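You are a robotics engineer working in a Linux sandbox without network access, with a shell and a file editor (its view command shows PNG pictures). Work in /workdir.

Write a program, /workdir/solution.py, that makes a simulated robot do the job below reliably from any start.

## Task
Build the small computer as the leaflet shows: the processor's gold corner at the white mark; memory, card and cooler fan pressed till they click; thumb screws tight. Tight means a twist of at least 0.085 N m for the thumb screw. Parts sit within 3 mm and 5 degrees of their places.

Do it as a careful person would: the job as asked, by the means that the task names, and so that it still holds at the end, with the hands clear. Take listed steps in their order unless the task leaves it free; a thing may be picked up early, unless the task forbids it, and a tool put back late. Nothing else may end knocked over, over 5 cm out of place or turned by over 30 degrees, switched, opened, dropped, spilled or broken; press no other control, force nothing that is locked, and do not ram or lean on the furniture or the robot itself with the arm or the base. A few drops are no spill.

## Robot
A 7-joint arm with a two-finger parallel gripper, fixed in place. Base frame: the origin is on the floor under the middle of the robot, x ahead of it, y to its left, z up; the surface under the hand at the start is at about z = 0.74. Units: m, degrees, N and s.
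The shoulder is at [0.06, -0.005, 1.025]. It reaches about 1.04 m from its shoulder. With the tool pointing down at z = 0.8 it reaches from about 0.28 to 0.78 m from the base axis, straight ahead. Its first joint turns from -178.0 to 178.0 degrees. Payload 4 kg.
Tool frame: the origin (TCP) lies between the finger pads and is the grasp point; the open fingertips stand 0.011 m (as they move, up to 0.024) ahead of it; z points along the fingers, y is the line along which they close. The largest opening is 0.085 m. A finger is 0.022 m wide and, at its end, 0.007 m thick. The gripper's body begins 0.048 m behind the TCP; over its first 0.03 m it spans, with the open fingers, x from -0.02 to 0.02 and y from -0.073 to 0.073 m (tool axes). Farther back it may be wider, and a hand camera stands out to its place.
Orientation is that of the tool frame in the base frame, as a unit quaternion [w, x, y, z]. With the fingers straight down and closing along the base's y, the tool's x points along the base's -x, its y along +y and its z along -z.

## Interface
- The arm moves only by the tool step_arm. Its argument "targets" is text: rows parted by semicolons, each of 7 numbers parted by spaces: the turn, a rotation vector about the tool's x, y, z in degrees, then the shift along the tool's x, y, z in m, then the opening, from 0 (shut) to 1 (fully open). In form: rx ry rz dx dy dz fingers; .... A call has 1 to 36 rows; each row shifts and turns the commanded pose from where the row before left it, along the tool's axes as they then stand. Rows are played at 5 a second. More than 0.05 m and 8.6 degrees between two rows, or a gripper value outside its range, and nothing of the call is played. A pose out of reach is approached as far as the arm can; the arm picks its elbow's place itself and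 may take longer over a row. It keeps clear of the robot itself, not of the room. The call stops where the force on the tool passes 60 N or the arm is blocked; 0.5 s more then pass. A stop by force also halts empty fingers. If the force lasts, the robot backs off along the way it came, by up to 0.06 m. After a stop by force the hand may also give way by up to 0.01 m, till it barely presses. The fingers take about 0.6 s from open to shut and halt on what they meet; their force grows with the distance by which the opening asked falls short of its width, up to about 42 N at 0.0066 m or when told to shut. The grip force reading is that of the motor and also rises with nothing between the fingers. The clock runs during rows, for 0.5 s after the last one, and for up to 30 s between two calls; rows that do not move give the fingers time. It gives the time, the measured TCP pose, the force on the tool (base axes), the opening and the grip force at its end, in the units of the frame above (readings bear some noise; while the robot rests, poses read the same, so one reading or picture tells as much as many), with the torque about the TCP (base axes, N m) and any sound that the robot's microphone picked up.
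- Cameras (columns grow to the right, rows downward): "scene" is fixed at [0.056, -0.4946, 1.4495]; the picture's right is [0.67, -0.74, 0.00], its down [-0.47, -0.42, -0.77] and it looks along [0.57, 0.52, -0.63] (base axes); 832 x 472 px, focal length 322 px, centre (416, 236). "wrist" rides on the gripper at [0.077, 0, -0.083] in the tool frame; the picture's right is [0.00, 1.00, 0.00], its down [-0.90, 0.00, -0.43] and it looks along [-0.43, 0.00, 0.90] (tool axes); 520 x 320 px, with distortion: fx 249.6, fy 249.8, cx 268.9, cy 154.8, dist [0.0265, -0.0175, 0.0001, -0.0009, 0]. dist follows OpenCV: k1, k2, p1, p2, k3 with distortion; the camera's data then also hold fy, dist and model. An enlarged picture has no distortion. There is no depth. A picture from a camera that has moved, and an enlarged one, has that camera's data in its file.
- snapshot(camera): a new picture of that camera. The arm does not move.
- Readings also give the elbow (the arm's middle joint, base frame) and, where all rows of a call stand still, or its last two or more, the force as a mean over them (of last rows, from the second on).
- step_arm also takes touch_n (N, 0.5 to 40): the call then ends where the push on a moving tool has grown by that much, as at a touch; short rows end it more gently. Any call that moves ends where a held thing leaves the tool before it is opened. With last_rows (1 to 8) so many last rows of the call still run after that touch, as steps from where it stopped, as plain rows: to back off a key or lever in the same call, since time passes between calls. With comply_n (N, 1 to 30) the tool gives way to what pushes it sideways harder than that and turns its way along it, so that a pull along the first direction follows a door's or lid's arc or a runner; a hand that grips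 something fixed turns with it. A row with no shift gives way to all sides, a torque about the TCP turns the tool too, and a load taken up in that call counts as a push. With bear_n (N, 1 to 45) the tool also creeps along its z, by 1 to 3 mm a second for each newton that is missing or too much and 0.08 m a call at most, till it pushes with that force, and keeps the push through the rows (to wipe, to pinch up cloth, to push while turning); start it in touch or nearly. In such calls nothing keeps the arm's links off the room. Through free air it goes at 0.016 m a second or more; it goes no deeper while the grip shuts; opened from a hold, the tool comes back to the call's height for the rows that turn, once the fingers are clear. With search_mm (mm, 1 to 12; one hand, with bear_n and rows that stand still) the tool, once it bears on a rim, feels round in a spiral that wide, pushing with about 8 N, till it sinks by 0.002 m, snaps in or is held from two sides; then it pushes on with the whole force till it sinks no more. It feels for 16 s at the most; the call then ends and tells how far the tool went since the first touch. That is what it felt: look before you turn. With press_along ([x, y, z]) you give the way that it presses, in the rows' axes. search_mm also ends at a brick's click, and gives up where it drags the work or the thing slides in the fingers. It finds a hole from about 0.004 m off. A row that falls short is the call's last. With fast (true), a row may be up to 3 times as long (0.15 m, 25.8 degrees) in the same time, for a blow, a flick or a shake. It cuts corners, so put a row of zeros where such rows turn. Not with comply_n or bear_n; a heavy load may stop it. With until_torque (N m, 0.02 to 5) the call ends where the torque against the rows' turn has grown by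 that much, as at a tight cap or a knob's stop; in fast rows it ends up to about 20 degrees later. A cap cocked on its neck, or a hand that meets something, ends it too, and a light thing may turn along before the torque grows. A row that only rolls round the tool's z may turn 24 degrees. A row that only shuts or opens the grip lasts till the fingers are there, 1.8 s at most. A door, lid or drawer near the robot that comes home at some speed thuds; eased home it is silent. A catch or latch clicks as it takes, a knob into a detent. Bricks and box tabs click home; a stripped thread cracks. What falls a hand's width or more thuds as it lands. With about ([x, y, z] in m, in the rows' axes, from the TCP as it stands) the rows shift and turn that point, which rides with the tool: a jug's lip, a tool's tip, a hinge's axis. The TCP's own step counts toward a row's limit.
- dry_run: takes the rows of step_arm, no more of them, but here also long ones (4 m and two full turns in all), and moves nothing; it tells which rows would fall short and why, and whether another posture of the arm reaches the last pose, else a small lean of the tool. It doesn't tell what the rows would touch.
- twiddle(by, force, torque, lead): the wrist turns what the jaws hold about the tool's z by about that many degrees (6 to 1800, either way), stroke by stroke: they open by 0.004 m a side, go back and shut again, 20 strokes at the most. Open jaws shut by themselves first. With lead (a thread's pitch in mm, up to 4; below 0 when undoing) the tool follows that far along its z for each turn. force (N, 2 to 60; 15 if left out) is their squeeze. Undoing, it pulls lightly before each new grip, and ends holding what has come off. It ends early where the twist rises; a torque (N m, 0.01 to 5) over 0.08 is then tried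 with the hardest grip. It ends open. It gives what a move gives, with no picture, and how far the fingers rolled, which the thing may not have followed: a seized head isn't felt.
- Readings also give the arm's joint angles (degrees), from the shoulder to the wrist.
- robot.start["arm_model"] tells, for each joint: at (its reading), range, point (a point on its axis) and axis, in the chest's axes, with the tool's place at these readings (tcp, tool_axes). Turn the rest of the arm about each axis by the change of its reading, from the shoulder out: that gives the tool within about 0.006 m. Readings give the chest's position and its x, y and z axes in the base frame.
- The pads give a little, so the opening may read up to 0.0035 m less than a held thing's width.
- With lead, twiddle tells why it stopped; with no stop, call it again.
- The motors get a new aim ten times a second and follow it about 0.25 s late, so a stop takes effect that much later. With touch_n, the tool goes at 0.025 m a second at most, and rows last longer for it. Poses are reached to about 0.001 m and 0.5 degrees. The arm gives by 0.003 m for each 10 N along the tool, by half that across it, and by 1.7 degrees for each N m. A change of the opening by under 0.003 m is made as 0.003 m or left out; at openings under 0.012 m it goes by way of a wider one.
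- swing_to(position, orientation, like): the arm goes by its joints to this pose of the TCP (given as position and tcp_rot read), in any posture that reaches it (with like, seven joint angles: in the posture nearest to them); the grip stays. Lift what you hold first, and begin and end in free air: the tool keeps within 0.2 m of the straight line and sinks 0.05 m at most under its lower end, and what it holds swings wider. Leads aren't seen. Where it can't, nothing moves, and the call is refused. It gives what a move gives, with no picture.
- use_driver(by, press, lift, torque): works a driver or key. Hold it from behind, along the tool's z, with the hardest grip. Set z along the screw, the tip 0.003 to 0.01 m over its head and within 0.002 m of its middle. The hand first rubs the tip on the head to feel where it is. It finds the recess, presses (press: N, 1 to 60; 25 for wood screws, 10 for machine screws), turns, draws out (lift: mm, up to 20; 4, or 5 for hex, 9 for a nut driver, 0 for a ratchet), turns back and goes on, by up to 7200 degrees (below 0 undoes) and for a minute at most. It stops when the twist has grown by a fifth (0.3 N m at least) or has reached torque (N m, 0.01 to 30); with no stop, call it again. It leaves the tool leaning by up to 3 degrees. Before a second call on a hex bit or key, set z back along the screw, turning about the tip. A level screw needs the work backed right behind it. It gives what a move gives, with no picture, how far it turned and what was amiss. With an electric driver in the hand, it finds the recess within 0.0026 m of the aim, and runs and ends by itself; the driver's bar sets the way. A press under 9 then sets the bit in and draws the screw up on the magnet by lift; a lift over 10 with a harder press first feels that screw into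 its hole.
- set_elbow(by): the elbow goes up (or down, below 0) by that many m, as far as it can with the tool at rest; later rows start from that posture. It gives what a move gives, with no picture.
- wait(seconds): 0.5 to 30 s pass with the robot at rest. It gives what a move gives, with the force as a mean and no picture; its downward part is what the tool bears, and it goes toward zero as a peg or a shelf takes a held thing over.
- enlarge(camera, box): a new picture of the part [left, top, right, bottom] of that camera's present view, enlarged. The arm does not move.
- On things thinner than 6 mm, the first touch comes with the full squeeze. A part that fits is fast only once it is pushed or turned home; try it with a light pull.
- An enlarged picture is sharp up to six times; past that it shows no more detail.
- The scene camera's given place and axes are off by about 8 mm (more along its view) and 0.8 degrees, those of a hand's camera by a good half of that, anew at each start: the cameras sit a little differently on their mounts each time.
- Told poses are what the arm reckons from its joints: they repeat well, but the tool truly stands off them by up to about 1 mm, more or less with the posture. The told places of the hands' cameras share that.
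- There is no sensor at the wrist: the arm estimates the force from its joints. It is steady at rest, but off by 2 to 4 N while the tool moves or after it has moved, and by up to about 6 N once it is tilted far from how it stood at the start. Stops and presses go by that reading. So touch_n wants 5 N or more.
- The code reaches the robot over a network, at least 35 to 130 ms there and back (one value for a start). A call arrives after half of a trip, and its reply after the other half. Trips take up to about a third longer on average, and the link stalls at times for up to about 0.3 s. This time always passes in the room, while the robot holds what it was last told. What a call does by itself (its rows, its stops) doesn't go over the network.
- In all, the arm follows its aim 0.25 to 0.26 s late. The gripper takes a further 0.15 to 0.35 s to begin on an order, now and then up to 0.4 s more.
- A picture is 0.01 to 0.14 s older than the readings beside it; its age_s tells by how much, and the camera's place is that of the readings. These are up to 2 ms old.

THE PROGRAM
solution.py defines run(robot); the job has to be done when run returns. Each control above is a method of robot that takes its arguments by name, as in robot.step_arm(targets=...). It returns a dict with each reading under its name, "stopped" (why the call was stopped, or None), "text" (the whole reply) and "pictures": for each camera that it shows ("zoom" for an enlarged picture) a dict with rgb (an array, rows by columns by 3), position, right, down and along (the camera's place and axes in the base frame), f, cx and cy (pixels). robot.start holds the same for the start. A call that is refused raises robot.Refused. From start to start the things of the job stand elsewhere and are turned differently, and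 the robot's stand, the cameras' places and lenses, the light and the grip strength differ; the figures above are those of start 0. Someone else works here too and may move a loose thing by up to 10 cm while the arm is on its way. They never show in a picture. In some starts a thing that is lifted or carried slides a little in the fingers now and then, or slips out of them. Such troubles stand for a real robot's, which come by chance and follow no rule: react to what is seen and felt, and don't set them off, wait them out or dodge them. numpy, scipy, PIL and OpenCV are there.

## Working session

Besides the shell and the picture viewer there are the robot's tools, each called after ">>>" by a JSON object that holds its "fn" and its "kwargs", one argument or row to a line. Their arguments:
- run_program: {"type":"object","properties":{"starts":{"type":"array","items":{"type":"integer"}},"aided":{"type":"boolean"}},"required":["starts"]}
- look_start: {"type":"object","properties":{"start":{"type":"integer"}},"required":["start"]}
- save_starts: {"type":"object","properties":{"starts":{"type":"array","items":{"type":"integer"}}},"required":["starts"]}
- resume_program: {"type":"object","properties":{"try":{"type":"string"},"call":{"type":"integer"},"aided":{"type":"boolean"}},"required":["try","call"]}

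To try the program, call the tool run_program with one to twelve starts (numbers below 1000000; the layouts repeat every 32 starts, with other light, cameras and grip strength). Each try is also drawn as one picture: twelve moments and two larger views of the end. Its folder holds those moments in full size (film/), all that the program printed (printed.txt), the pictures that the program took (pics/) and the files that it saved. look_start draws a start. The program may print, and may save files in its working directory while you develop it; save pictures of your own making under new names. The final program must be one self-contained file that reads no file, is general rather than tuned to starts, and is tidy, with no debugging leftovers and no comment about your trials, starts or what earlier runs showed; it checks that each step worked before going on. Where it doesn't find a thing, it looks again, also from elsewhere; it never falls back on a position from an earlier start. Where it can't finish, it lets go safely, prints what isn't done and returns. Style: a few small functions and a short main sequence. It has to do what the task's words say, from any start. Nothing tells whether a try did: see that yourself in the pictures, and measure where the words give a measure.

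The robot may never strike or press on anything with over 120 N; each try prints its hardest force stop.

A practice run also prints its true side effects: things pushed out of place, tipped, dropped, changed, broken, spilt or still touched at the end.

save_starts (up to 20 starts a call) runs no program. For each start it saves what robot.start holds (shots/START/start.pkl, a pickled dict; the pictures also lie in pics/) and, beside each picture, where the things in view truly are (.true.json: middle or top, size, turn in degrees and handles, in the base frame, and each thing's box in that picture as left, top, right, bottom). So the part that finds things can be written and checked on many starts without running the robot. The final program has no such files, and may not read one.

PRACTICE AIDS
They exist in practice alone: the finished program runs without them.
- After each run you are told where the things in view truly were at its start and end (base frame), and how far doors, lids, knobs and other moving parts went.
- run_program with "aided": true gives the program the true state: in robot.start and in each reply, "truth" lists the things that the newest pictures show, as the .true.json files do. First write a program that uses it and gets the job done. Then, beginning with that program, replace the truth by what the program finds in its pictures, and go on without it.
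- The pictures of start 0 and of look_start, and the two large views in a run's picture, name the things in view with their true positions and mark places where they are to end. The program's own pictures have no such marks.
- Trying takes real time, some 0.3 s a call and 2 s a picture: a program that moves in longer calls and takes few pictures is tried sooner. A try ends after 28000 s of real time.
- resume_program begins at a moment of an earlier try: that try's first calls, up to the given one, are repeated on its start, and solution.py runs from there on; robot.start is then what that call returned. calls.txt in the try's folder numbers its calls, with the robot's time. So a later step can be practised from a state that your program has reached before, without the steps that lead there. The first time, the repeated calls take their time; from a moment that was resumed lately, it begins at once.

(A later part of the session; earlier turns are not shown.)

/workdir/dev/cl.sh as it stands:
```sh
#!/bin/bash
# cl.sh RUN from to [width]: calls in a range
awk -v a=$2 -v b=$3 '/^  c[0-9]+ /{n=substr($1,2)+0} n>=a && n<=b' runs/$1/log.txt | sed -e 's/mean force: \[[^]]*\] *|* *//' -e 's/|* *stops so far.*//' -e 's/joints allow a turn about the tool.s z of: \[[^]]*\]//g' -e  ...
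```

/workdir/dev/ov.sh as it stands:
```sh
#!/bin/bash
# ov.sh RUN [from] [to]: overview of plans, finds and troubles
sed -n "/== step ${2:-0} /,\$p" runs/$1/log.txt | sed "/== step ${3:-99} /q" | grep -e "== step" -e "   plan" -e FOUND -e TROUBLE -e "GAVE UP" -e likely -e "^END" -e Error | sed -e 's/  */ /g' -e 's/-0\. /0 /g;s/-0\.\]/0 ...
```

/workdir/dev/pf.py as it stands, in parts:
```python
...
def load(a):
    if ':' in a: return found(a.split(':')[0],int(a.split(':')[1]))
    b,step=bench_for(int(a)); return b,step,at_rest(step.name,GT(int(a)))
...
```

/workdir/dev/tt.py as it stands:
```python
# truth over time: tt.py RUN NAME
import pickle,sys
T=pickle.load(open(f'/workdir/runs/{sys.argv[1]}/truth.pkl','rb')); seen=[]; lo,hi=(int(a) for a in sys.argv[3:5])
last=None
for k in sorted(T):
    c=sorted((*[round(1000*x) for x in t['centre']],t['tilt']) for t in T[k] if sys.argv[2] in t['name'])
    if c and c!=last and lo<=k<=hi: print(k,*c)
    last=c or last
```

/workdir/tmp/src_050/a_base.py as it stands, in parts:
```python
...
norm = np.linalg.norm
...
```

```bash
cd /workdir; dev/cl.sh 054_start22 276 318 200 | cut -c1-210 | head -70
```

```text
 c276 839s shift<lower<insert 16 t7 [367.7 396.6 811.1] F [-1.7 -2.3 2.9] w 4.8 g 35.1 STOP stopped in row 8: TOUCH
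depth [ 0.5 0.15 9.81 0.13 -0.26 -0.31]
 c277 840s shift<press<has_entered 6 [367.5 396.4 810.9] F [-1.0 -2.1 5.9] w 4.8 g 34.8 
 p [-0.1 -0.54 9.61] [ 0.52 -0.09 5.06]
 c278 842s shift<press<has_entered 6 [367.7 396.7 810.2] F [-1.1 -3.0 10.4] w 4.8 g 34.8 
 p [ 0.26 -0.51 8.91] [-0.39 -0.53 9.16]
 c279 844s shift<press<has_entered 7 [367.6 396.6 807.8] F [-1.2 -1.7 12.1] w 4.8 g 34.3 
 p [ 0.28 -0.45 6.51] [ 0.64 0.12 11.16]
 c280 846s shift<press<has_entered 7 [367.8 396.5 807.1] F [-1.1 -1.9 18.3] w 4.8 g 34.8 
 p [ 0.51 -0.71 5.81] [ 0.36 0.09 17.27]
 c281 848s shift<press<has_entered 7 [367.9 396.5 806.8] F [-0.9 -4.3 23.8] w 4.8 g 34.9 
 p [ 0.59 -0.52 5.51] [-1.4 -1.4 22.76]
 c282 850s shift<press<has_entered 7 [367.8 396.2 806.6] F [-0.7 -4.1 30.5] w 4.8 g 35.5 
 p [ 0.47 -0.67 5.31] [-1.18 -1.5 29.58]
 c283 852s shift<press<has_entered 7 [367.6 396.1 806.4] F [-1.5 -5.1 37.4] w 4.8 g 35.1 
 p [ 0.39 -0.71 5.12] [-2.34 -1.46 36.44]
 c284 854s shift<press<has_entered 7 [366.7 395.8 797.1] F [2.3 -2.3 26.6] w 4.8 g 35.1 | heard: snap
 p [-0.35 -0.34 -4.18] [ 1.59 -2.42 27.31]
 c285 856s shift<press<has_entered 7 [367. 396.1 797.1] F [2.7 0.9 0.7] w 4.8 g 34.7 
then [ 0.34 -0.44 -4.19 0.49 -0.24 -0.27]
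 c286 858s grip<release 3 [366. 395.1 796.6] F [-0.3 -1.8 -0.6] w 12.8 g 0.0 
 c287 860s go<release 8 [366.1 395.2 821.8] F [0.5 -0.9 -2.8] w 12.8 g 0.1 
 c288 862s go<check 6 [366.3 395.2 866.4] F [-1.1 -0.6 0.3] w 85.2 g 0.0 
 fit#116 check d [ 0.23 0.08 -0.14 0 0 -0.01] m 0.65
 fit#117 check d [ 0.02 -0.39 0. 0. 0 -0.19] m 0.68
 fit#118 check d [ 0.76 0.07 1.93 0.99 -0.53 -0.22] m 0.75
result [ 0.02 -0.39 0. 0. 0 -0.19] 0.68 askew [ 0.76 0.07 4.93 0.99 -0.53 -0.22] 0.75
== step 8 memory after call 292
 c293 868s go<travel<inspect 18 [ 643.1 159.9 1046.7] F [0.6 -0.8 -2.3] w 85.2 g 0.0 
 fit#119 inspect d [-0.24 0.04 0 0 0. 0.12] m 0.85
 fit#120 inspect d [ 0.26 0.13 0. 0. 0. -0.06] m 0.28
 colour_errors [0.08 0.48]
 plan mainboard hold [ 0. 0. 41.95] [ 0. 0 -1.] lean 0 0 [ 5. 14. 0. 17.] cost 9
 c295 876s go<travel<approach 21 [539.3 79.3 844.9] F [-0.5 -0.7 0.2] w 36.8 g 0.0 
 fit#121 approach d [ 0.18 0.89 -0.12 0. 0. 0.04] m 0.87
 c297 878s go<move<approach 3 [539.2 80.8 821.4] F [0.1 -1.8 0.3] w 16.8 g 0.0 
 c298 880s go<take 10 t8 [540.3 80.9 790.7] F [0.8 -2.5 0.5] w 16.8 g 0.1 
 c299 882s go<move<align 3 [540.7 80.9 786.7] F [0.6 -2.9 0.8] w 16.8 g 0.2 
 c300 883s go<move<align 3 [540. 80.3 786.8] F [0.8 -2.2 0.2] w 16.8 g 0.0 
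felt [0.35 0.23 0.02 0.01 0.26 0.15]
 c301 884s grip<take 3 [540.1 80.2 786.9] F [1.3 -2.5 -0.2] w 4.8 g 34.1 
 c302 887s shift<lift<take 8 t20 [540.1 80.6 812.3] F [0.1 -1.5 -3.0] w 4.8 g 35.1 
 c303 891s go<travel<insert 20 [351.4 379.9 831.5] F [1.0 -1.8 0.0] w 4.8 g 35.1 
 fit#122 measure_held d [ 0.77 0.08 0. 0 0. 0.09] m 0.52
 fit#123 measure_held d [ 0.3 0.1 -0.05 0 0. 0.12] m 0.6
 fit#124 measure_held d [ 2.7 0.07 2.55 0. -2.58 0.09] m 0.63
held [ 0.77 0.08 0. 0. 0 0.09] 0.52
 fit#125 insert d [-0.23 0.14 -0.09 0 0 0.04] m 0.67
 c308 896s go<move<align 4 [352. 380.4 815.1] F [1.2 -2.6 0.5] w 4.8 g 35.2 
 c309 897s go<move<align 3 [352.6 380.9 816.4] F [1.2 -2.9 -0.7] w 4.8 g 34.9 
 c310 898s go<move<align 3 [352.2 381.8 816. ] F [1.4 -3.0 -1.3] w 4.8 g 34.9 
 c311 899s go<move<align 3 [351.2 381.1 815.2] F [1.9 -2.4 -1.2] w 4.8 g 35.2 
 c312 900s go<move<align 3 [351.9 381.3 815.8] F [0.2 -2.3 -1.6] w 4.8 g 34.6 
 c313 902s shift<lower<insert 16 t7 [352.7 381.6 812.8] F [0.7 -2.0 1.2] w 4.8 g 35.4 STOP stopped in row 7: TOUCH
depth [ 0.24 0.95 11.08 0.19 0.09 0.25]
 c314 919s lower<insert 4 {'bear_n': 10 'search_mm': 3} [362.2 380.6 807.8] F [-1.5 -0.3 4.9] w 4.8 g 34.7 | the tool went since the first touch: [0.0095 -0.0008 -0.0048]
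 c315 921s shift<lower<insert 4 [363.1 380.2 809.6] F [0.8 1.3 -1.5] w 4.8 g 35.2 
searched [ 8.8 7.03 7.88 -0.2 -0.19 4.2 ]
 c316 923s shift<press<has_entered 10 [357.2 381. 808.2] F [3.1 -0.3 2.3] w 4.8 g 34.8 
 p [ 2.95 -4.62 6.48] [ 3.09 -0.6 3.9 ]
 c317 925s shift<press<has_entered 7 [355.5 381.8 808.2] F [4.1 -2.4 6.9] w 4.8 g 35.1 
 p [ 2.65 -2.84 6.49] [ 2.17 -2.09 9.62]
 c318 927s shift<press<has_entered 7 [354.8 382.1 808.1] F [5.7 -2.2 12.6] w 4.8 g 34.6 
 p [ 2.75 -2.19 6.39] [ 3.47 -3.57 14.4 ]
```

```bash
cd /workdir; cat src/i_steps* | cut -c1-200
```

```text
# ---------------------------------------------------------------- picking and placing

TIGHT_TORQUE, LAST_TORQUE = 0.12, 0.16


def headroom(tool, solids, pose):
    """How far the tool has to rise for its fingers to be over a part."""
    return extent(solids, pose)[1, 2] - extent(pads(0), tool)[0, 2]


def backed(tool, length):
    """The tool, drawn up by this length so that its pads slide past what is between them."""
    way = [0, 0, 1] - tool[2, 1] * tool[:3, 1]
    return frame(*length * way / norm(way)) @ tool


def approach(bench, lot, seat, plan):
    """Hovers over a part and measures it from there."""
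    arm, solids, pose = bench.arm, lot.kind.solids, lot.pose @ seat
    tool = pose @ plan.hold @ frame(z=-RUN_IN)
    tool = backed(tool, max(headroom(tool, solids, pose) + 5, 0))
    arm.opening = plan.opening + 20
    bench.travel(raised(tool, max(20, TABLE_Z + 105 - tool[2, 3])), rest=4)
    picture = arm.look(corners(solids, pose), 12)
    picture.blockers += bench.things(but=lot)
    shift, turn = 1.5 if lot.loose else 3, 2 * (lot.name != "thumb screw" or abs(pose[2, 2]) < 0.99)
    seen, match = fit([picture], solids, pose, [shift, shift, 0.3, 0, 0, turn], [(lot.solids(but=seat), lot.pose)])
    if match < (0.2 if lot.loose else 0.35):
        raise Trouble("it is not where it was")
    arm.opening = min(plan.opening, plan.width + 3.6) if plan.depth < 5 else plan.opening
    arm.move(raised(seen @ inv(pose) @ tool, 10))
    return seen, seen @ inv(pose) @ tool


def take(bench, lot, seat, plan):
    """Closes the fingers on a part. For a shallow hold they feel for the depth; that and a rough one are squeezed gently."""
    arm, shallow, hold = bench.arm, plan.depth < 5, plan.hold
    pose, above = approach(bench, lot, seat, plan)
    tool = pose @ hold
    arm.go(above, backed(tool @ frame(z=4 - RUN_IN), 4), backed(tool, 4) if shallow else tool @ frame(z=-4), pace=5.0, touch_n=8)
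    if arm.stopped:
        raise Trouble("the fingers met something")
    if shallow:
        arm.align(backed(tool, 4))
        arm.shift((tool - backed(tool, 12))[:3, 3], 0.8, touch_n=5)
    if not shallow or arm.tool[2, 3] < tool[2, 3] - 3:
        arm.align(tool)
        hold = hold @ frame(*offsets(inv(tool) @ arm.tool) * [1, 0, 1, 0, 1, 0])
    note("felt", offsets(inv(tool) @ arm.tool))  #D
    arm.grip(max(plan.width - plan.slack - 2.2, 0) if shallow or plan.slack else 0)
    if not -3 - plan.slack < arm.width - plan.width < 2 or arm.width < 0.3 or arm.squeeze < 3:
        raise Trouble("the fingers did not close on it")
    lot.give_up(seat)
    bench.load, bench.gripped, bench.held, bench.doubtful = lot.kind.solids, inv(hold), inv(hold), lot.loose
    stand, upright = slot_of(bench, lot.name, pose)
    if stand and lot.loose:
        arm.move(upright @ arm.tool, pace=5.0)
    if not stands_in_hole(bench, plan.step):
        lift(bench, plan.slack)


def stands_in_hole(bench, step):
    """Whether the held part is a screw that is in its hole already, where its thread may have caught."""
    error = (bench.arm.tool @ bench.held - bench.goal(step))[:3, 3]
    return step.fastening == "screw" and norm(error[:2]) < 3 and error[2] < step.entry + 3


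def lift(bench, slack):
    arm, width = bench.arm, bench.arm.width
    arm.shift([0, 0, 25], 4.0, touch_n=20)
    if arm.stopped or arm.width < width - 2.5 - slack:
        set_down(bench, 28)
        raise Trouble("it does not come up as it should")


def drag(bench, lot, seat):
    """Draws a part to a freer spot with the shut fingertips pressed on it."""
    arm = bench.arm
    bench.lost = lot.give_up(seat)
    tool, shift = plan_drag(bench, lot, seat)
    arm.opening = 0
    bench.travel(raised(tool, 20), rest=4)
    arm.shift([0, 0, -50], 2.5, touch_n=7)
    arm.shift([0, 0, -6], 2.0)
    arm.shift(shift, 5.0, touch_n=15)
    bench.lost = frame(*shift) @ bench.lost
    arm.shift([0, 0, 40], 8.0)


def slide_stand(bench, lot, shift):
    """Shifts a stand, with all that is in it, along the table."""
    arm, back = bench.arm, frame(z=-110)
    arm.opening = FULL_OPENING
    bench.travel(pinch_of(lot) @ back, rest=4)
    refit_lots(bench, [arm.look(corners(lot.solids(), lot.pose), 12)], lot.pose[:3, 3])
    arm.align(pinch_of(lot) @ frame(z=-RUN_IN))
    arm.move(pinch_of(lot), pace=5.0, touch_n=8)
    arm.grip(0)
    if abs(arm.width - np.ptp(extent(lot.stand)[:, 1])) > 4:
        raise Trouble("the fingers did not close on its stand")
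    start = arm.tool
    arm.shift(shift, 5.0, touch_n=15)
    lot.pose = frame(*(arm.tool - start)[:2, 3]) @ lot.pose
    arm.grip(FULL_OPENING)
    arm.move(arm.tool @ back, pace=8.0)


def make_room(bench, lot, seat):
    """Moves a part that cannot be taken where it is: by itself, or with the stand that it sticks in."""
    stand, _ = slot_of(bench, lot.name, lot.pose @ seat)
    if stand is None:
        return drag(bench, lot, seat)
    around = [solid for thing in bench.things(but=stand) if thing[1] is not lot.pose for solid in placed(*thing)]
    shift = best_shift(bench, stand.solids(), stand.pose, pinch_of(stand), FULL_OPENING, around)
    stand.origin = stand.pose if stand.origin is None else stand.origin
    slide_stand(bench, stand, shift)
    if lot.loose:
        bench.lost = frame(*shift) @ lot.give_up(seat)


def closeups(arm, solids, pose, margin):
    """A picture of a part as a whole, and one of each of its ends."""
    whole = arm.look(corners(solids, pose), margin)
    points = moved(pose, outline(whole, solids, pose).points)
    if not len(points):
        return [whole]
    rows = whole.pixels(moved(inv(whole.pose), points))[:, 1]
    ends = np.sort(rows)[[len(rows) // 12, -1 - len(rows) // 12]]
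    return [whole, *(arm.look(points[abs(rows - end) <= 0.25 * np.ptp(ends)], margin) for end in ends)]


def measure_held(bench):
    """Corrects the pose of the part in the hand. Only a clear gain counts as a slide or a turn in the fingers."""
    arm, solids, around = bench.arm, bench.load, bench.things()[:-1]
    pictures = closeups(arm, solids, arm.tool @ bench.held, 45)
    pose = arm.tool @ bench.gripped
    pivot = frame(*moved(arm.tool, [0, 0, fingertip(arm.width) - 6]), rz=yaw_of(arm.tool @ frame(rz=90)) + 90)
    best, match = fit(pictures, solids, pose, [1.2, 0.6, 0, 0, 0, 0.3], around, pivot)
    guesses = [(raised(pose, -3), [1.2, 0.6, 5, 0, 0, 0.3], 0.1), (raised(arm.tool @ bench.held, -2), [3, 0.6, 5, 0, 5, 0.3], 0.17)]
    if bench.doubtful:
        guesses = [(pose, [2, 0.6, 0, 0, 4, 1], 0.04), *guesses, (arm.tool @ bench.held, [6, 0.6, 6, 1, 12, 2], 0.12)]
    for guess, spread, gain in guesses:
        other, better = fit(pictures, solids, guess, spread, around, pivot)
        if better > match + gain and np.abs(offsets(inv(best) @ other)).max() > 1.5:
            best, match = other, better
    note("held", offsets(inv(pivot) @ best @ inv(pose) @ pivot), match)  #D
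    if match < 0.2:
        raise Trouble("it does not sit in the hand as it should")
    bench.held = inv(arm.tool) @ best


def measure_host(bench, step, part):
    """Corrects the pose of the step's host by a picture, in which the part is passed over; gives the height that it shows."""
    lot = step.host if isinstance(step.host, Lot) else None
    solids, pose = (lot.solids(), lot.pose) if lot else (bench.assembly(), bench.case)
    picture = bench.arm.look(corners([box(-90, 90, -90, 90, 0, 1, GREY)], frame(*bench.goal(step)[:3, 3], rz=yaw_of(pose))))
    picture.blockers += [(KINDS[step.name].solids, part)] + (bench.things(but=lot) if lot else [])
    seen, match = refit([picture], solids, raised(pose, 0.5))
    if len(outline(picture, solids, seen).points) < (40 if lot else 150):
        return 0.0
    if match < 0.35:
        raise Trouble("its place is not where it was")
    level = raised(seen, pose[2, 3] - seen[2, 3])
    if lot:
        lot.pose = level
    else:
        bench.case = level
    for index, (name, solids, place) in enumerate(bench.built):
        if name == step.host == "cage":
            cage, match = fit([picture], solids, seen @ place, [1, 1, 0, 0, 0, 0.5])
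            bench.built[index] = name, solids, inv(seen) @ cage if match > 0.5 else place
    return seen[2, 3] - pose[2, 3]


def height_over(bench, step):
    """How far the held part's middle is over its place."""
    return moved(bench.arm.tool @ bench.held - bench.goal(step), middle_of(bench.load))[2]


def has_entered(bench, step, unloaded):
    """Whether the lowered part is in its place. One that has to click is pressed first, and has to give way where it is snug."""
    arm, height = bench.arm, height_over(bench, step)
    if step.fastening == "click" and height < step.seated + step.snug:
        arm.press(50, unloaded, bench.held[:3, 3], bench.goal(step)[:3, 3])
        note("then", offsets(inv(bench.goal(step)) @ arm.tool @ bench.held))  #D
    if height_over(bench, step) > min(step.seated, height - step.snug + 2):
        return arm.clicked
    return not step.fastening or arm.clicked or arm.is_caught()


def lower(bench, step, feel_round):
    """Lowers the held part by feel; tells whether it went into its place."""
    arm = bench.arm
    arm.clicked, unloaded = False, arm.force
    arm.shift([0, 0, -height_over(bench, step) - 2.5], 1.2, rest=2, touch_n=7)
    note("depth", offsets(inv(bench.goal(step)) @ arm.tool @ bench.held))  #D
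    entered = has_entered(bench, step, unloaded)
    if entered or not feel_round:
        return entered
    arm.play([STILL] * 4, bear_n=10, search_mm=3, press_along=(-arm.tool[2, :3]).tolist())
    arm.shift(0.5 * (arm.force - unloaded) * (not arm.stopped), 3.0, rest=2)
    note("searched", offsets(inv(bench.goal(step)) @ arm.tool @ bench.held))  #D
    if isinstance(step.host, Lot):
        measure_held(bench)
    return has_entered(bench, step, unloaded)


def insert(bench, step):
    """Carries the held part to its place and puts it in, with a new look and a little farther off at each attempt."""
    arm, plain_attempts = bench.arm, 5 if isinstance(step.host, Lot) else 0
    bench.travel(raised(bench.goal(step) @ inv(bench.held), step.entry + 20), rest=4)
    for attempt in range(-plain_attempts, 7):
        measure_held(bench)
        measure_host(bench, step, arm.tool @ bench.held)
        count = attempt + plain_attempts if attempt < 0 else max(attempt - 1, 0)
        nudge = moved(frame(rz=137.5 * count), [0.5 * np.sqrt(count), 0, step.entry + 3])
        arm.align(frame(*nudge) @ bench.goal(step) @ inv(bench.held))
        if lower(bench, step, attempt >= 0):
            return
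        arm.shift([0, 0, 8], 4.0)
        arm.move(raised(bench.goal(step) @ inv(bench.held), step.entry + 20), pace=5.0, rest=4)
        bench.doubtful |= attempt > 0
    raise Trouble("it does not go into its place")


def release(bench, spare):
    """Opens the fingers a little and draws clear of the part, which counts as lost till it is noted somewhere."""
    arm, solids = bench.arm, bench.load
    bench.lost, bench.load = arm.tool @ bench.held, []
    arm.grip(max(arm.width + spare + 0.5, 13))
    tool = arm.tool @ frame(z=-RUN_IN)
    arm.go(tool, raised(tool, max(headroom(tool, solids, bench.lost) + 6, 0)), pace=5.0, rest=1)


def set_down(bench, depth):
    """Lowers the held part, by this depth at most, till it rests on something, and lets go of it."""
    arm = bench.arm
    depth = min(depth, extent(CAMERAS + gripper(arm.width), arm.tool)[0, 2] - TABLE_Z)
    arm.shift([0, 0, -depth], 2.5, touch_n=7)
    release(bench, 8.0)


def put_down(bench, step):
    """Sets the held part down, to look at it and take it again from there."""
    if on_table(step):
        bench.travel(raised(bench.goal(step) @ inv(bench.held), 20), rest=4)
        set_down(bench, 45)
    else:
        insert(bench, step)
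        release(bench, 8.0)


def tighten(bench, step):
    """Turns a thumb screw till it is tight, and then a little more. Between the turns the hand is set back on its head."""
    arm, travel = bench.arm, height_over(bench, step)
    home = np.r_[(arm.tool @ bench.held)[:2, 3], (bench.goal(step) @ inv(bench.gripped))[2, 3]]
    for _ in range(8):
        with suppress(Slipped):
            arm.call("twiddle", by=600, force=15, torque=TIGHT_TORQUE, lead=1.0)
        if "torque asked" in str(arm.stopped):
            arm.call("twiddle", by=90, force=15, torque=LAST_TORQUE, lead=1.0)
            return True
        travel = max(travel - 1.4, 0)
        arm.grip(21)
        arm.align(raised(hand_pose(home, heading_of(arm.tool)), travel))
    return False


def press_from_above(bench, step):
    """Presses on the top of a part with the shut fingertips till it clicks."""
    arm, pose = bench.arm, bench.goal(step)
    spot = moved(pose, [0, 0, extent(KINDS[step.name].solids)[1, 2]])
    heading = min((heading_of(arm.tool) + turn for turn in (90, -90)), key=lambda h: abs(wrapped(h - bearing(spot))))
    top = hand_pose(spot, heading) @ frame(z=-fingertip(0))
    arm.opening = 0
    arm.move(raised(top, 30))
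    for _ in range(2):
        arm.align(raised(top, 8))
        unloaded = arm.force
        arm.shift([0, 0, -12], 1.2, rest=2, touch_n=6)
        note("top", offsets(inv(top) @ arm.tool))  #D
        arm.press(54, unloaded, [0, 0, fingertip(0)], spot)
        note("top", offsets(inv(top) @ arm.tool), arm.clicked)  #D
        arm.shift([0, 0, 25], 5.0)
        if arm.clicked:
            return
    raise Trouble("it does not click")


def straighten(bench, step, opening):
    """Closes the fingertips once more on a part that a press from above may have left leaning in its slot."""
    arm, tool = bench.arm, bench.goal(step) @ inv(bench.gripped)
    tool = backed(tool, headroom(tool, KINDS[step.name].solids, bench.goal(step)) - 8)
    arm.opening = opening
    arm.move(raised(tool @ frame(z=-RUN_IN), 15))
    arm.go(tool @ frame(z=-RUN_IN), tool, pace=5.0, touch_n=8)
    if not arm.stopped:
        arm.align(tool)
        arm.grip(0)
    arm.grip(opening)
    arm.move(tool @ frame(z=-RUN_IN), pace=5.0, rest=1)


def check(bench, step):
    """Looks whether a part sits in its place, and notes it as built."""
    arm, solids = bench.arm, KINDS[step.name].solids
    arm.opening = FULL_OPENING
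    arm.go(raised(arm.tool, 45), rest=4)
    height = 0.0
    with suppress(Trouble):
        height = measure_host(bench, step, bench.goal(step))
    goal, case = raised(bench.goal(step), height), raised(bench.case, height)
    pictures, around = closeups(arm, solids, goal, 30), [(bench.assembly(), case)]
    pose, match = fit(pictures, solids, goal, [1.5, 1.5, 0, 0, 0, 1], around)
    askew, better = fit(pictures, solids, raised(goal, 3), [4, 4, 6, 4, 4, 3], around)
    note("result", offsets(inv(goal) @ pose), match, "askew", offsets(inv(goal) @ askew), better)  #D
    unseated = step.entry < 20 and better > match + 0.3 and norm((askew - goal)[:3, 3]) > 3
    if not step.fastening and (match < 0.25 or unseated):
        raise Trouble("it does not sit in its place")
    bench.built.append((step.name, solids, inv(case) @ pose))
    bench.lost = None


def build_in(bench, step):
    """Puts the held part in its place, fastens it and checks it."""
    arm = bench.arm
    if not stands_in_hole(bench, step):
        insert(bench, step)
    tight = step.fastening != "screw" or tighten(bench, step)
    release(bench, 0.0 if step.fastening == "screw" else 4.0)
    if not tight:
        raise Trouble("it does not get tight")
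    if step.fastening == "click" and not arm.clicked:
        opening = arm.opening
        press_from_above(bench, step)
        with suppress(Trouble):
            straighten(bench, step, opening)
    check(bench, step)


def let_go(bench):
    """Leaves the hand empty and clear of things; a part in it is set down as it hangs, if possible on a free spot."""
    arm = bench.arm
    if bench.load:
        low, high = extent(bench.load, arm.tool @ bench.held)
        middle = np.r_[(low + high)[:2] / 2, low[2] - 50]
        for spot in free_spots(bench, norm(high - low) / 2, middle, 1):
            arm.go(*bench.route(frame(*spot, rz=bearing(spot) - bearing(middle)) @ frame(*-middle) @ arm.tool))
        set_down(bench, 200)
    else:
        arm.grip(max(arm.width + 5, 13))
        arm.shift(-RUN_IN * arm.tool[:3, 2], 5.0)
    arm.shift([0, 0, 30], 8.0)


def is_home(bench, step, pose):
    """Whether a part that was found in this pose needs nothing more."""
    solids, goal = KINDS[step.name].solids, bench.goal(step)
    gaps = [norm(corners(solids, pose @ turn) - corners(solids, goal), axis=1).max() for turn in turns_of(step.name)]
    return not step.fastening and min(gaps) < step.seated - 1.5


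def move_part(bench, step, moves):
    """Moves the step's part once: into its place, or where it can be held better. Tells whether it is in its place."""
    lot = locate(bench, step.name)
    seat = min(lot.seats, key=lambda seat: norm((lot.pose @ seat)[:3, 3] - SHOULDER))
    if lot.loose and is_home(bench, step, lot.pose @ seat):
        bench.built.append((step.name, lot.kind.solids, inv(bench.case) @ lot.give_up(seat)))
        return True
    plan = plan_move(bench, step, lot, seat, moves)
    if plan.step is None:
        make_room(bench, lot, seat)
        return False
    try:
        take(bench, lot, seat, plan)
    except Trouble:
        bench.failed_holds.append(lot.pose @ seat @ plan.hold)
        if not bench.load and bench.lost is None:
            if lot.loose or lot.missed:
                bench.lost = lot.give_up(seat)
            lot.missed = not lot.missed
        raise
    if isinstance(plan.step.host, Lot):
        put_down(bench, plan.step)
        return False
    try:
        build_in(bench, plan.step)
    except Trouble as trouble:
        if bench.load and not isinstance(trouble, Slipped):
            put_down(bench, plan_rest(bench, step, lot, seat, plan.hold))
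        raise
    return True


def install(bench, step):
    """Works on a step till it is done, starting afresh after each trouble."""
    troubles, moves, clear = [], 0, True
    while len(troubles) < 10 and moves < 14:
        try:
            if not clear:
                let_go(bench)
                find_case_again(bench)
            if move_part(bench, step, moves):
                return
            moves, clear = moves + 1, True
        except Trouble as trouble:
            note("TROUBLE", repr(trouble), "call", _L["n"])  #D
            troubles.append(trouble)
            clear = False
            if bench.load and isinstance(trouble, Slipped):
                bench.lost, bench.load = bench.arm.tool @ bench.held, []
    with suppress(Trouble):
        let_go(bench)
    raise Trouble("no hold leads to its place" if clear else troubles[-1])


def prepare(robot):
    arm = Arm(robot)
    bench = Bench(arm, calibrate_camera(arm, find_case(arm)))
    survey(bench)
    return bench


def tidy_up(bench):
    """Puts back the stands that were shifted, and takes the hand clear."""
    for lot in bench.lots:
        for _ in range(3):
            try:
                if lot.origin is not None and norm((lot.origin - lot.pose)[:3, 3]) > 20:
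                    slide_stand(bench, lot, (lot.origin - lot.pose)[:3, 3])
            except Trouble:
                let_go(bench)
    bench.arm.shift([0, 0, 80], 20.0)


def run(robot):
    done = 0
    try:
        bench = prepare(robot)
        for step in STEPS:
            install(bench, step)
            done += 1
        tidy_up(bench)
    except Trouble as trouble:
        if done < len(STEPS):
            print("Stopped at the %s: %s." % (STEPS[done].name, trouble))
            print("Not done:", ", ".join(step.name for step in STEPS[done:]))
```

```bash
cd /workdir; dev/cl.sh 054_start22 319 352 200 | grep -v "^ p " | cut -c1-190 | head -60; python3 dev/tt.py 054_start22 "blue memory" 283 600 | cut -c1-200 | head -20
```

```text
 c319 929s shift<press<has_entered 7 [354.7 382.1 808.1] F [5.0 -2.0 19.6] w 4.8 g 35.1 
 c320 931s shift<press<has_entered 7 [354.5 382. 808. ] F [6.2 -3.0 26.3] w 4.8 g 35.5 
 c321 933s shift<press<has_entered 7 [354.3 381.8 808. ] F [6.7 -2.5 33.5] w 4.8 g 34.7 
 c322 935s shift<press<has_entered 7 [354.1 381.7 805.7] F [6.5 -1.9 37.8] w 4.8 g 35.1 
 c323 937s shift<press<has_entered 7 [353.4 382.1 803.1] F [5.9 0.7 38.0] w 4.8 g 34.6 
 c324 939s shift<press<has_entered 7 [353.3 382.5 799.1] F [7.1 1.0 39.3] w 4.8 g 35.3 
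 c325 941s shift<press<has_entered 7 [352.8 382.3 795.8] F [8.1 3.9 38.7] w 4.8 g 34.9 
 c326 944s shift<press<has_entered 9 [354.2 383.1 795.9] F [-0.4 1.0 0.5] w 4.8 g 35.0 
then [ 0.45 3. -5.82 0.06 -0.21 4.21]
 c327 946s shift<is_caught<has_entered 6 [351.5 381.9 796.6] F [0.3 2.4 0.1] w 4.8 g 34.9 
 c328 948s shift<is_caught<has_entered 8 [356.2 384.3 796. ] F [-0.9 -3.4 0.6] w 4.8 g 35.1 
 c329 949s shift<is_caught<has_entered 5 [353.9 383.7 795.7] F [1.4 -0.1 -1.0] w 4.8 g 34.9 
travel 4.88
 c330 951s shift<insert 4 [353.5 383.6 804. ] F [1.8 -0.4 -2.8] w 4.8 g 34.2 
 c331 953s go<move<insert 10 [351.9 380.6 832.6] F [0.9 0.8 -1.2] w 4.8 g 34.6 
 fit#126 measure_held d [-0.02 0.11 0 0. 0. 0.09] m 0.38
 fit#127 measure_held d [1.12 0.04 9.95 0. 0. 0.06] m 0.71
 fit#128 measure_held d [ 0.85 -0.05 9.38 0 -0.71 -0.05] m 0.72
held [ 1.1 0.03 6.95 0. 0 0.06] 0.71
 fit#129 insert d [ 0.14 -0.43 -0.02 0 0 -0.02] m 0.63
 c336 958s go<move<align 5 [351.4 380.9 808.7] F [-0.1 0.9 1.2] w 4.8 g 34.6 
 c337 961s shift<lower<insert 16 t7 [351.5 381.6 799.2] F [-0.3 0.5 3.2] w 4.8 g 35.0 STOP stopped in row 13: TOUCH
depth [-0.47 0.48 4.42 0.26 0.24 -0.23]
 c338 962s shift<press<has_entered 6 [351.3 381.3 798.9] F [-0.8 1.9 6.5] w 4.8 g 34.8 
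 c339 964s shift<press<has_entered 6 [351.3 381.6 797.9] F [-0.1 2.1 10.3] w 4.8 g 34.9 
 c340 966s shift<press<has_entered 7 [351.2 381. 795.6] F [-0.7 1.6 13.1] w 4.8 g 34.7 
 c341 968s shift<press<has_entered 7 [351.2 381.4 794.9] F [-1.8 0.2 19.9] w 4.8 g 34.5 
 c342 970s shift<press<has_entered 7 [351.2 381.3 794.4] F [-3.0 0.8 25.9] w 4.8 g 35.1 
 c343 972s shift<press<has_entered 7 [350.7 381.3 789.3] F [-1.0 2.0 23.1] w 4.8 g 34.9 | heard: snap
 c344 974s shift<press<has_entered 6 [350.9 381.5 789.3] F [2.0 2.0 3.8] w 4.8 g 34.8 
then [-0.83 -0.01 -5.48 0.26 0.24 -0.12]
 c345 976s grip<release 3 [350.9 380.5 788.7] F [0.9 0.2 0.5] w 12.8 g 0.1 
 c346 978s go<release 8 [350.2 380.3 816.7] F [1.2 -0.4 -0.8] w 12.8 g 0.0 
 c347 980s go<check 6 [350.5 380.5 861.5] F [-0.5 0.4 -1.1] w 84.8 g 0.1 
 fit#130 check d [ 0.1 0.24 -0.09 0 0 -0.04] m 0.64
 fit#131 check d [ 0.11 0.01 0 0 0 0.02] m 0.72
 fit#132 check d [ 0.26 -0.18 0.42 -0.3 0.26 0.02] m 0.73
result [ 0.11 0.01 0 0 0 0.02] 0.72 askew [ 0.26 -0.18 3.42 -0.3 0.26 0.02] 0.73
== step 9 power unit after call 351
 c352 987s go<travel<inspect 22 [ 529.2 260.4 1046. ] F [0.6 1.2 -1.9] w 84.8 g 0.1 
 fit#133 inspect d [ 0.53 0.1 0 0 0. 0.1 ] m 0.85
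 fit#134 inspect d [-0.52 -2.34 0 0 0 0.1 ] m 0.41
 colour_errors [0.09 0.69]
 plan case hold [0 0. 38.17] [ 0. 0. -1.] lean 0 0 [56. 24. 0. 68.] cost 4
284 (368, 396, 775, 1) (540, 80, 760, 0)
301 (368, 396, 775, 1) (540, 80, 761, 1)
302 (368, 396, 775, 1) (540, 80, 786, 0)
303 (352, 380, 804, 1) (368, 396, 775, 1)
308 (353, 380, 787, 1) (368, 396, 775, 1)
309 (353, 381, 788, 1) (368, 396, 775, 1)
311 (352, 380, 787, 1) (368, 396, 775, 1)
312 (353, 381, 788, 1) (368, 396, 775, 1)
313 (353, 381, 785, 1) (368, 396, 775, 1)
314 (362, 380, 781, 1) (369, 396, 775, 4)
315 (364, 380, 783, 1) (369, 396, 775, 4)
316 (358, 380, 781, 0) (369, 396, 775, 4)
317 (356, 381, 781, 0) (369, 396, 775, 4)
318 (356, 382, 781, 0) (369, 396, 775, 4)
319 (356, 382, 781, 1) (369, 396, 775, 4)
322 (355, 382, 781, 2) (369, 396, 775, 4)
325 (355, 381, 781, 3) (369, 396, 775, 4)
326 (356, 382, 781, 0) (369, 396, 775, 4)
327 (353, 381, 782, 0) (369, 396, 775, 4)
328 (358, 383, 781, 0) (369, 396, 775, 4)
```

```bash
cd /workdir; cat src/e_motion* | cut -c1-200
```

```text
# ---------------------------------------------------------------- the arm

FULL_OPENING, UPPER_ARM, FOREARM, WRIST_TO_TCP = 85.3, 420.8, 314.4, 309.5
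CAMERA_TILT = 25.4
STILL = np.zeros(6)


class Trouble(Exception):
    """A step did not work."""


class Slipped(Trouble):
    """The part has left the fingers."""


class Refusal(Trouble):
    """The robot does not take an order."""


def hand_pose(point, heading, pitch=0.0):
    """The tool pointing down, its camera towards the heading, pitched about the closing line."""
    return frame(*point, rz=heading) @ frame(rx=180) @ frame(ry=pitch)


def heading_of(tool):
    return np.degrees(np.arctan2(tool[..., 1, 0] + tool[..., 0, 1], tool[..., 0, 0] - tool[..., 1, 1]))


def lean_of(tool):
    return np.degrees(np.arctan2(norm(tool[..., :2, 2], axis=-1), -tool[..., 2, 2]))


def pose_terms(tool):
    """The tool's position, the level rotation vector by which it leans, and its heading without that lean."""
    axis = np.cross([0, 0, -1], tool[:3, 2])
    return np.r_[tool[:3, 3], axis / (norm(axis) + 1e-12) * lean_of(tool), heading_of(tool)]


def wrist_of(tool):
    return tool[..., :3, 3] - WRIST_TO_TCP * tool[..., :3, 2]


def wrist_roll(tool):
    """About the angle of the last joint in this pose, with the elbow up."""
    return wrapped(heading_of(tool) - bearing(wrist_of(tool)))


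def reachable(tool):
    """Whether the arm takes this pose with the elbow up and some room left in its joints."""
    wrist = wrist_of(tool) - SHOULDER
    span, out = norm(wrist, axis=-1), norm(wrist[..., :2], axis=-1)
    slope = np.arctan2(wrist[..., 2], out) - np.arccos(
        np.clip((span ** 2 + FOREARM ** 2 - UPPER_ARM ** 2) / (2 * span * FOREARM), -1, 1))
    bend = np.cos(slope) * (wrist[..., :2] * tool[..., :2, 2]).sum(-1) / out + np.sin(slope) * tool[..., 2, 2]
    return (span > 248) & (span < UPPER_ARM + FOREARM - 8) & (out > 110) & (bend > np.cos(np.radians(110)))


class Arm:
    """Moves the tool, takes pictures and keeps the latest readings."""

    def __init__(self, robot):
        self.robot, self.opening, self.clicked = robot, FULL_OPENING, False
        self.read(robot.start)
        self.lens = robot.start["pictures"]["wrist"]
        self.camera, self.mount = inv(self.tool) @ camera_pose(self.lens), frame()

    def read(self, reply):
        self.stopped, self.joints = reply["stopped"], reply["joint angles"]
        self.tool = frame(*1000 * np.array(reply["position"]))
        self.tool[:3, :3] = Rotation.from_quat(np.roll(reply["tcp_rot"], -1)).as_matrix()
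        self.width, self.squeeze = 1000 * reply["gripper_width"], reply["grasp_force"]
        self.elbow = 1000 * np.array(reply["elbow"])
        self.force = np.array(reply.get("mean force", reply["wrist_force"]), float)
        self.clicked |= any(sound in str(reply.get("heard")) for sound in ("click", "snap"))
        if self.stopped and "left the tool" in self.stopped:
            raise Slipped("it slipped out of the fingers")

    def call(self, control, **arguments):
        try:
            self.read(getattr(self.robot, control)(**arguments))
        except self.robot.Refused as refusal:
            raise Refusal("the robot refused: %s" % refusal) from refusal

    def play(self, steps, **options):
        """Plays steps, each the six offsets in the tool's frame, until one stops."""
        rows = [" ".join("%.6f" % value for value in (*step[3:], *step[:3] / 1000, min(self.opening / FULL_OPENING, 1)))
                for step in steps]
        for first in range(0, len(rows), 36):
            self.call("step_arm", targets=";".join(rows[first:first + 36]), **options)
            if self.stopped:
                return

    def path(self, goals, pace=36.0):
        """The poses on the way from goal to goal, turning so that the last joint stays within its range."""
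        poses, roll = [self.tool], self.joints[6] + wrapped(wrist_roll(self.tool) - self.joints[6])
        for goal in goals:
            start = pose_terms(poses[-1])
            change = pose_terms(goal) - start
            swing = wrapped(bearing(wrist_of(goal)) - bearing(wrist_of(poses[-1])))
            change[6] = wrist_roll(goal) - roll + swing if abs(wrapped(change[6])) > 15 else wrapped(change[6])
            roll += change[6] - swing
            count = int(np.ceil(max(norm(change[:3]) / pace, (norm(change[3:6]) + abs(change[6])) / 6.5, 0.1)))
            share = np.arange(1, count + 1) / count
            poses += [frame(*terms[:6]) @ hand_pose([0, 0, 0], terms[6])
                      for terms in start + np.outer(share - 0.04 * np.sin(2 * np.pi * share), change)]
        return poses

    def go(self, *goals, pace=36.0, rest=2, **options):
        poses = self.path(goals, pace)
        self.play([offsets(inv(a) @ b) for a, b in zip(poses, poses[1:])] + [STILL] * rest, **options)

    def is_at(self, goal):
        error = offsets(inv(self.tool) @ goal)
        return not self.stopped and norm(error[:3]) < 8 and norm(error[3:]) < 6

    def move(self, *goals, **options):
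        """Goes through free air."""
        self.go(*goals, **options)
        if not self.is_at(goals[-1]):
            raise Trouble("the arm did not get where it should")

    def align(self, goal):
        """Goes through free air and takes out most of what the joints' friction leaves over."""
        unloaded = self.force
        self.move(goal, pace=12.0)
        for _ in range(4):
            error = offsets(inv(self.tool) @ goal)
            if (np.abs(error) < 0.5).all() or norm(self.force - unloaded) > 12:
                return
            self.move(self.tool @ frame(*0.6 * error))

    def shift(self, vector, pace, rest=1, **options):
        """Shifts the commanded pose by a vector in the base frame."""
        count = int(np.ceil(norm(vector) / pace + 1e-6))
        self.play([np.r_[self.tool[:3, :3].T @ vector / count, 0, 0, 0]] * count + [STILL] * rest, **options)

    def is_caught(self):
        """Tries whether what the fingers hold is kept from moving along their closing line."""
        across = self.tool[:3, 1]
        self.shift(3 * across, 1.5, rest=3)
        start = self.tool
        self.shift(-6 * across, 1.5, rest=3)
        travel = (start - self.tool)[:3, 3] @ across
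        self.shift(3 * across, 1.5, rest=2)
        note("travel", travel)  #D
        return travel < 3.8

    def press(self, push, unloaded, point, target):
        """Presses with a growing force till a click or the push is reached, then lets up.

        The point, given in the tool's frame, is kept over the target, from which the arm's give would drive it outward.
        """
        aim, outward = self.tool[:3, 3], frame(rz=bearing(target))[:3, 0]
        for _ in range(16):
            load = self.force - unloaded
            if self.clicked or load[2] > push - 2 or moved(self.tool, point)[2] < target[2] - 4:
                break
            deeper = 0.45 * min(push - load[2], 5 + load[2] / 3, 9)
            sideways = (0.6 * (target - moved(self.tool, point)) + 0.15 * load) * [1, 1, 0] - 0.12 * deeper * outward
            self.shift(sideways - [0, 0, deeper], 1.2, rest=3)
            aim = aim + sideways - [0, 0, deeper]
            note("      p", (moved(self.tool, point) - target) @ frame(rz=bearing(target))[:3, :3], (self.force - unloaded) @ frame(rz=bearing(target))[:3, :3])  #D
            if self.stopped:
                return
        self.shift(self.tool[:3, 3] - aim, 5.0, rest=3)

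    def grip(self, opening):
        self.opening = opening
        self.play([STILL] * 3)

    def raise_elbow(self):
        """Puts the elbow up again if it has wandered to the side."""
        sideways = frame(rz=bearing(wrist_of(self.tool)))[:3, 1]
        if abs((self.elbow - SHOULDER) @ sideways) > 110:
            self.call("set_elbow", by=0.2)

    def swing(self, goal):
        """Goes by the joints to the goal, and arrives with the elbow up."""
        quaternion = np.roll(Rotation.from_matrix(goal[:3, :3]).as_quat(), 1)
        self.call("swing_to", position=(goal[:3, 3] / 1000).tolist(), orientation=quaternion.tolist(),
                  like=[float(bearing(goal[:3, 3])), 20, 0, 80, 0, 80, float(wrist_roll(goal))])

    def look(self, points=None, margin=8.0):
        """A picture of the hand camera, enlarged on the points if there are any."""
        size = np.array(self.lens["rgb"].shape[1::-1])
        low, high = np.zeros(2), size
        if points is not None:
            seen = moved(inv(self.tool @ self.camera @ self.mount), points)
            pixels = [self.lens["cx"], self.lens["cy"]] + self.lens["f"] * seen[:, :2] / np.maximum(seen[:, 2:], 1)
            low, high = np.clip([pixels.min(0) - margin, pixels.max(0) + margin], 0, size)
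        half = max(*(high - low) / size, 0.17) * size / 2
        middle = np.clip((low + high) / 2, half, size - half)
        reply = self.robot.enlarge(camera="wrist", box=[int(round(v)) for v in (*middle - half, *middle + half)])
        picture = Picture(reply["pictures"]["zoom"], self.mount)
        self.tool = picture.told @ inv(self.camera)
        picture.blockers = [(hand(self.width - 1.2), self.tool)]
        return picture
```

```bash
cd /workdir; cat > tmp/mtall.py <<'E'
import pickle,glob,collections,numpy as np
C=collections.Counter(); E=collections.Counter()
for f in sorted(glob.glob('runs/*/truth.pkl')):
    try: T=pickle.load(open(f,'rb'))
    except Exception as e: continue
    mx=None
    case=None
    for n in sorted(T):
        for t in T[n]:
            if t['name']=='small computer case': case=t
        for t in T[n]:
            if t['name']=='blue memory module' and case and abs(t['centre'][2]-0.775)<0.0011 and np.linalg.norm(np.array(t['centre'][:2])-case['centre'][:2])<0.1:
                mx=max(mx or 0,t['tilt'])
    if mx is not None:
        C[mx]+=1
        if mx>4: print(f,mx)
print(sorted(C.items()))
E
python3 tmp/mtall.py | cut -c1-200 | head -20; dev/ov.sh 054_start29 14 99 170 | head -30
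```

```text
== step 14 drive after call 598 cpu 230
 plan cage hold [0 0 86] [0 0 -1] lean 0 0 [9.4 9 0 21.4] cost 7 cpu 0.4
TROUBLE Slippedit slipped out of the fingers call 607
 likely 8 0.89
 FOUND 5 drive [323 -5 32] up [-0.02 0 1 ] m 0.73 true off [1.2 -0.5 0.1] tilt 0 1 yaw -52.0 -52
 plan cage hold [0 0 86] [0 0 -1] lean 0 0 [9.4 9 0 21.4] cost 7 cpu 0.4
TROUBLE Slippedit slipped out of the fingers call 638
 likely 8 0.89
 FOUND 6 drive [324 -5 32] up [0 0 1] m 0.69 true off [-0.2 -0.1 0.3] tilt 0 0 yaw -52.0 -52
 plan cage hold [0 20 88] [0 0 -1] lean 0 0 [9.4 7 0 21.4] cost 9 cpu 0.3
TROUBLE Slippedit slipped out of the fingers call 671
 likely 1 1.99
 FOUND 7 drive [264 55 11] up [0.91 0 -0.42] m 0.71 true off [0.9 0.3 -0.5] tilt 115 115 yaw 118.0 117
 plan TABLE [0 -1 0] hold [10.71 17.82 33.29] [-0.79 0.6 0.14] lean 39 53 [70.88 24.83 2.2 82.88] cost 54 cpu 1.6
 likely 4 0.98
 FOUND 8 drive [-300 -121 42] up [0 -1 0] m 0.76 true off [0.5 1  0.3] tilt 90 90 yaw -144.0 -145
 plan cage hold [0 0.09 84.83] [0 0.71 -0.71] lean 45 45 [9.4 9 0 21.4] cost 21 cpu 2.6
TROUBLE Troubleit does not go into its place call 828
 likely 4 1.1
 FOUND 9 drive [-312 -103 27] up [-0.04 0 1 ] m 0.71 true off [1.8 0.4 -0.2] tilt 0 2 yaw -8.0 -8
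 plan cage hold [0 0 88] [0 0 -1] lean 2 0 [9.4 7 0 21.4] cost 11 cpu 3.0
END real 2618 cpu 368Traceback (most recent call last):
  File "/workdir/tmp/mtall.py", line 10, in <module>
    if t['name']=='small computer case': case=t
       ~^^^^^^^^
TypeError: string indices must be integers, not 'str'
```

```bash
cd /workdir; sed -i 's/    mx=None$/    mx=None\n    if not isinstance(T,dict) or not all(isinstance(v,list) for v in T.values()): continue/' tmp/mtall.py; sed -i 's/for t in T\[n\]:/for t in [t for t in T[n] if isinstance(t,dict)]:/' tmp/mtall.py; python3 tmp/mtall.py 2>&1| cut -c1-200 | head -20; dev/cl.sh 054_start29 715 830 200 | grep -e "^depth" -e "^held" -e "^searched" -e "measure_held" | cut -c1-150 | head -50
```

```text
runs/015_start5/truth.pkl 11
runs/026_start15/truth.pkl 38
runs/028_start7/truth.pkl 93
runs/033_start19/truth.pkl 6
runs/033_start6/truth.pkl 5
[(0, 2), (1, 45), (2, 36), (3, 19), (4, 9), (5, 1), (6, 1), (11, 1), (38, 1), (93, 1)]
 fit#251 measure_held d [0 0.37 0 0 0. 0.07] m 0.82
 fit#252 measure_held d [ 0.01 1.59 -0.27 1.28 0. 0.06] m 0.82
 fit#253 measure_held d [0 0.15 3.51 0 0. 0.06] m 0.81
 fit#254 measure_held d [-0.01 4.78 0.88 4.41 0 0.02] m 0.82
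 fit#255 measure_held d [-0.24 -9.41 7.63 -8.84 0.25 0.07] m 0.91
held [ 0.37 0.02 0. 0. 0 0.07] 0.82
depth [-0.09 0.24 40.06 0.2 0.07 0 ]
searched [ 1.64 -2.32 33.61 1.56 0.96 0.1 ]
 fit#258 measure_held d [ 0.03 1.61 0 0. 0. 0.28] m 0.78
 fit#259 measure_held d [ 0. 7.23 -0.98 5.76 0. 0.27] m 0.8
 fit#260 measure_held d [ 0.06 -0.35 7.36 0. 0. 0.26] m 0.83
 fit#261 measure_held d [ 0.07 -3.18 8.27 -1.98 0. 0.19] m 0.84
 fit#262 measure_held d [-0.19 -7.74 7.87 -7.4 0.26 0.23] m 0.88
held [ 1.61 0.04 0. 0. 0 0.28] 0.78
depth [-0.23 0.33 42.36 0.14 0.2 -0.15]
searched [-1.09 -0.3 30.96 5.16 0.64 1.89]
 fit#265 measure_held d [-0.24 -1.33 0. 0 0. -0.6 ] m 0.65
 fit#266 measure_held d [-0.19 8.52 -1.05 6.55 0 -0.63] m 0.71
 fit#267 measure_held d [-0.19 0.32 6.92 0 0. -0.58] m 0.72
 fit#268 measure_held d [-0.21 -1.44 5.57 -0.38 -0.01 -0.85] m 0.72
 fit#269 measure_held d [-0.43 12.76 1.94 13.37 0.27 -0.92] m 0.93
held [ -2.6 0.03 3.06 0.3 -13.37 -0.62] 0.93
depth [-0.04 -1.29 45.54 -0.52 0.13 -0.06]
searched [ 1.04 -4.96 36.41 -0.18 0.2 -1.7 ]
 fit#272 measure_held d [ 0.09 -0.75 -0.17 0. -0.06 0.28] m 0.7
 fit#273 measure_held d [ 0.1 -2.99 0.55 -2.29 -0.06 0.29] m 0.7
 fit#274 measure_held d [ 0.13 -1.17 7.47 0. -0.06 0.28] m 0.73
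 fit#275 measure_held d [ 0.38 10.05 -0.2 8.88 0.11 0.47] m 0.59
 fit#276 measure_held d [-0.26 12.7 -2.87 13.41 0.39 0.89] m 0.81
held [-0.77 0.05 0 0. 0. 0.28] 0.7
depth [ 0.26 -0.6 33.88 0.28 0.08 -0.17]
searched [ 0.7 -10.47 28.28 0.59 0.04 0.25]
 fit#279 measure_held d [-0.02 1.51 0 0 0. 0.04] m 0.75
 fit#280 measure_held d [-0.02 1.48 0.01 -0.02 0 0.05] m 0.75
 fit#281 measure_held d [-0.01 -0.03 6.43 0 0. 0.05] m 0.73
 fit#282 measure_held d [-0.03 -2.01 8.83 -1.57 0.01 -0.21] m 0.74
 fit#283 measure_held d [-0.62 14.04 5.21 14.12 0.53 -0.27] m 0.89
held [ -4.64 -0.05 6.1 0.5 -14.12 -0.01] 0.89
depth [ 0.07 1.3 47.93 0.05 -0.23 0.32]
searched [-0.38 0.76 44.6 1.47 -0.07 -0.46]
 fit#286 measure_held d [-0.07 -1.05 -0.27 0 0.01 -0.06] m 0.74
 fit#287 measure_held d [-0.06 -2.48 0.21 -1.48 0.02 -0.06] m 0.72
 fit#288 measure_held d [-0.03 0.09 3.49 0 0.01 -0.05] m 0.76
 fit#289 measure_held d [ 0.01 -1.93 4.89 -1.02 0 0.01] m 0.8
 fit#290 measure_held d [-0.58 -0.35 1.81 0.28 0.49 0.01] m 0.77
held [-1.09 0.04 0 0. 0 -0.06] 0.74
depth [ 0.41 0.27 32.78 0.29 -0.16 0.17]
searched [ 2.17 -9.6 26.58 0.74 -0.51 0.29]
 fit#293 measure_held d [-0.1 0.97 0 0. 0 -0.14] m 0.72
 fit#294 measure_held d [-0.11 4.24 -0.61 3.43 0. -0.17] m 0.68
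```

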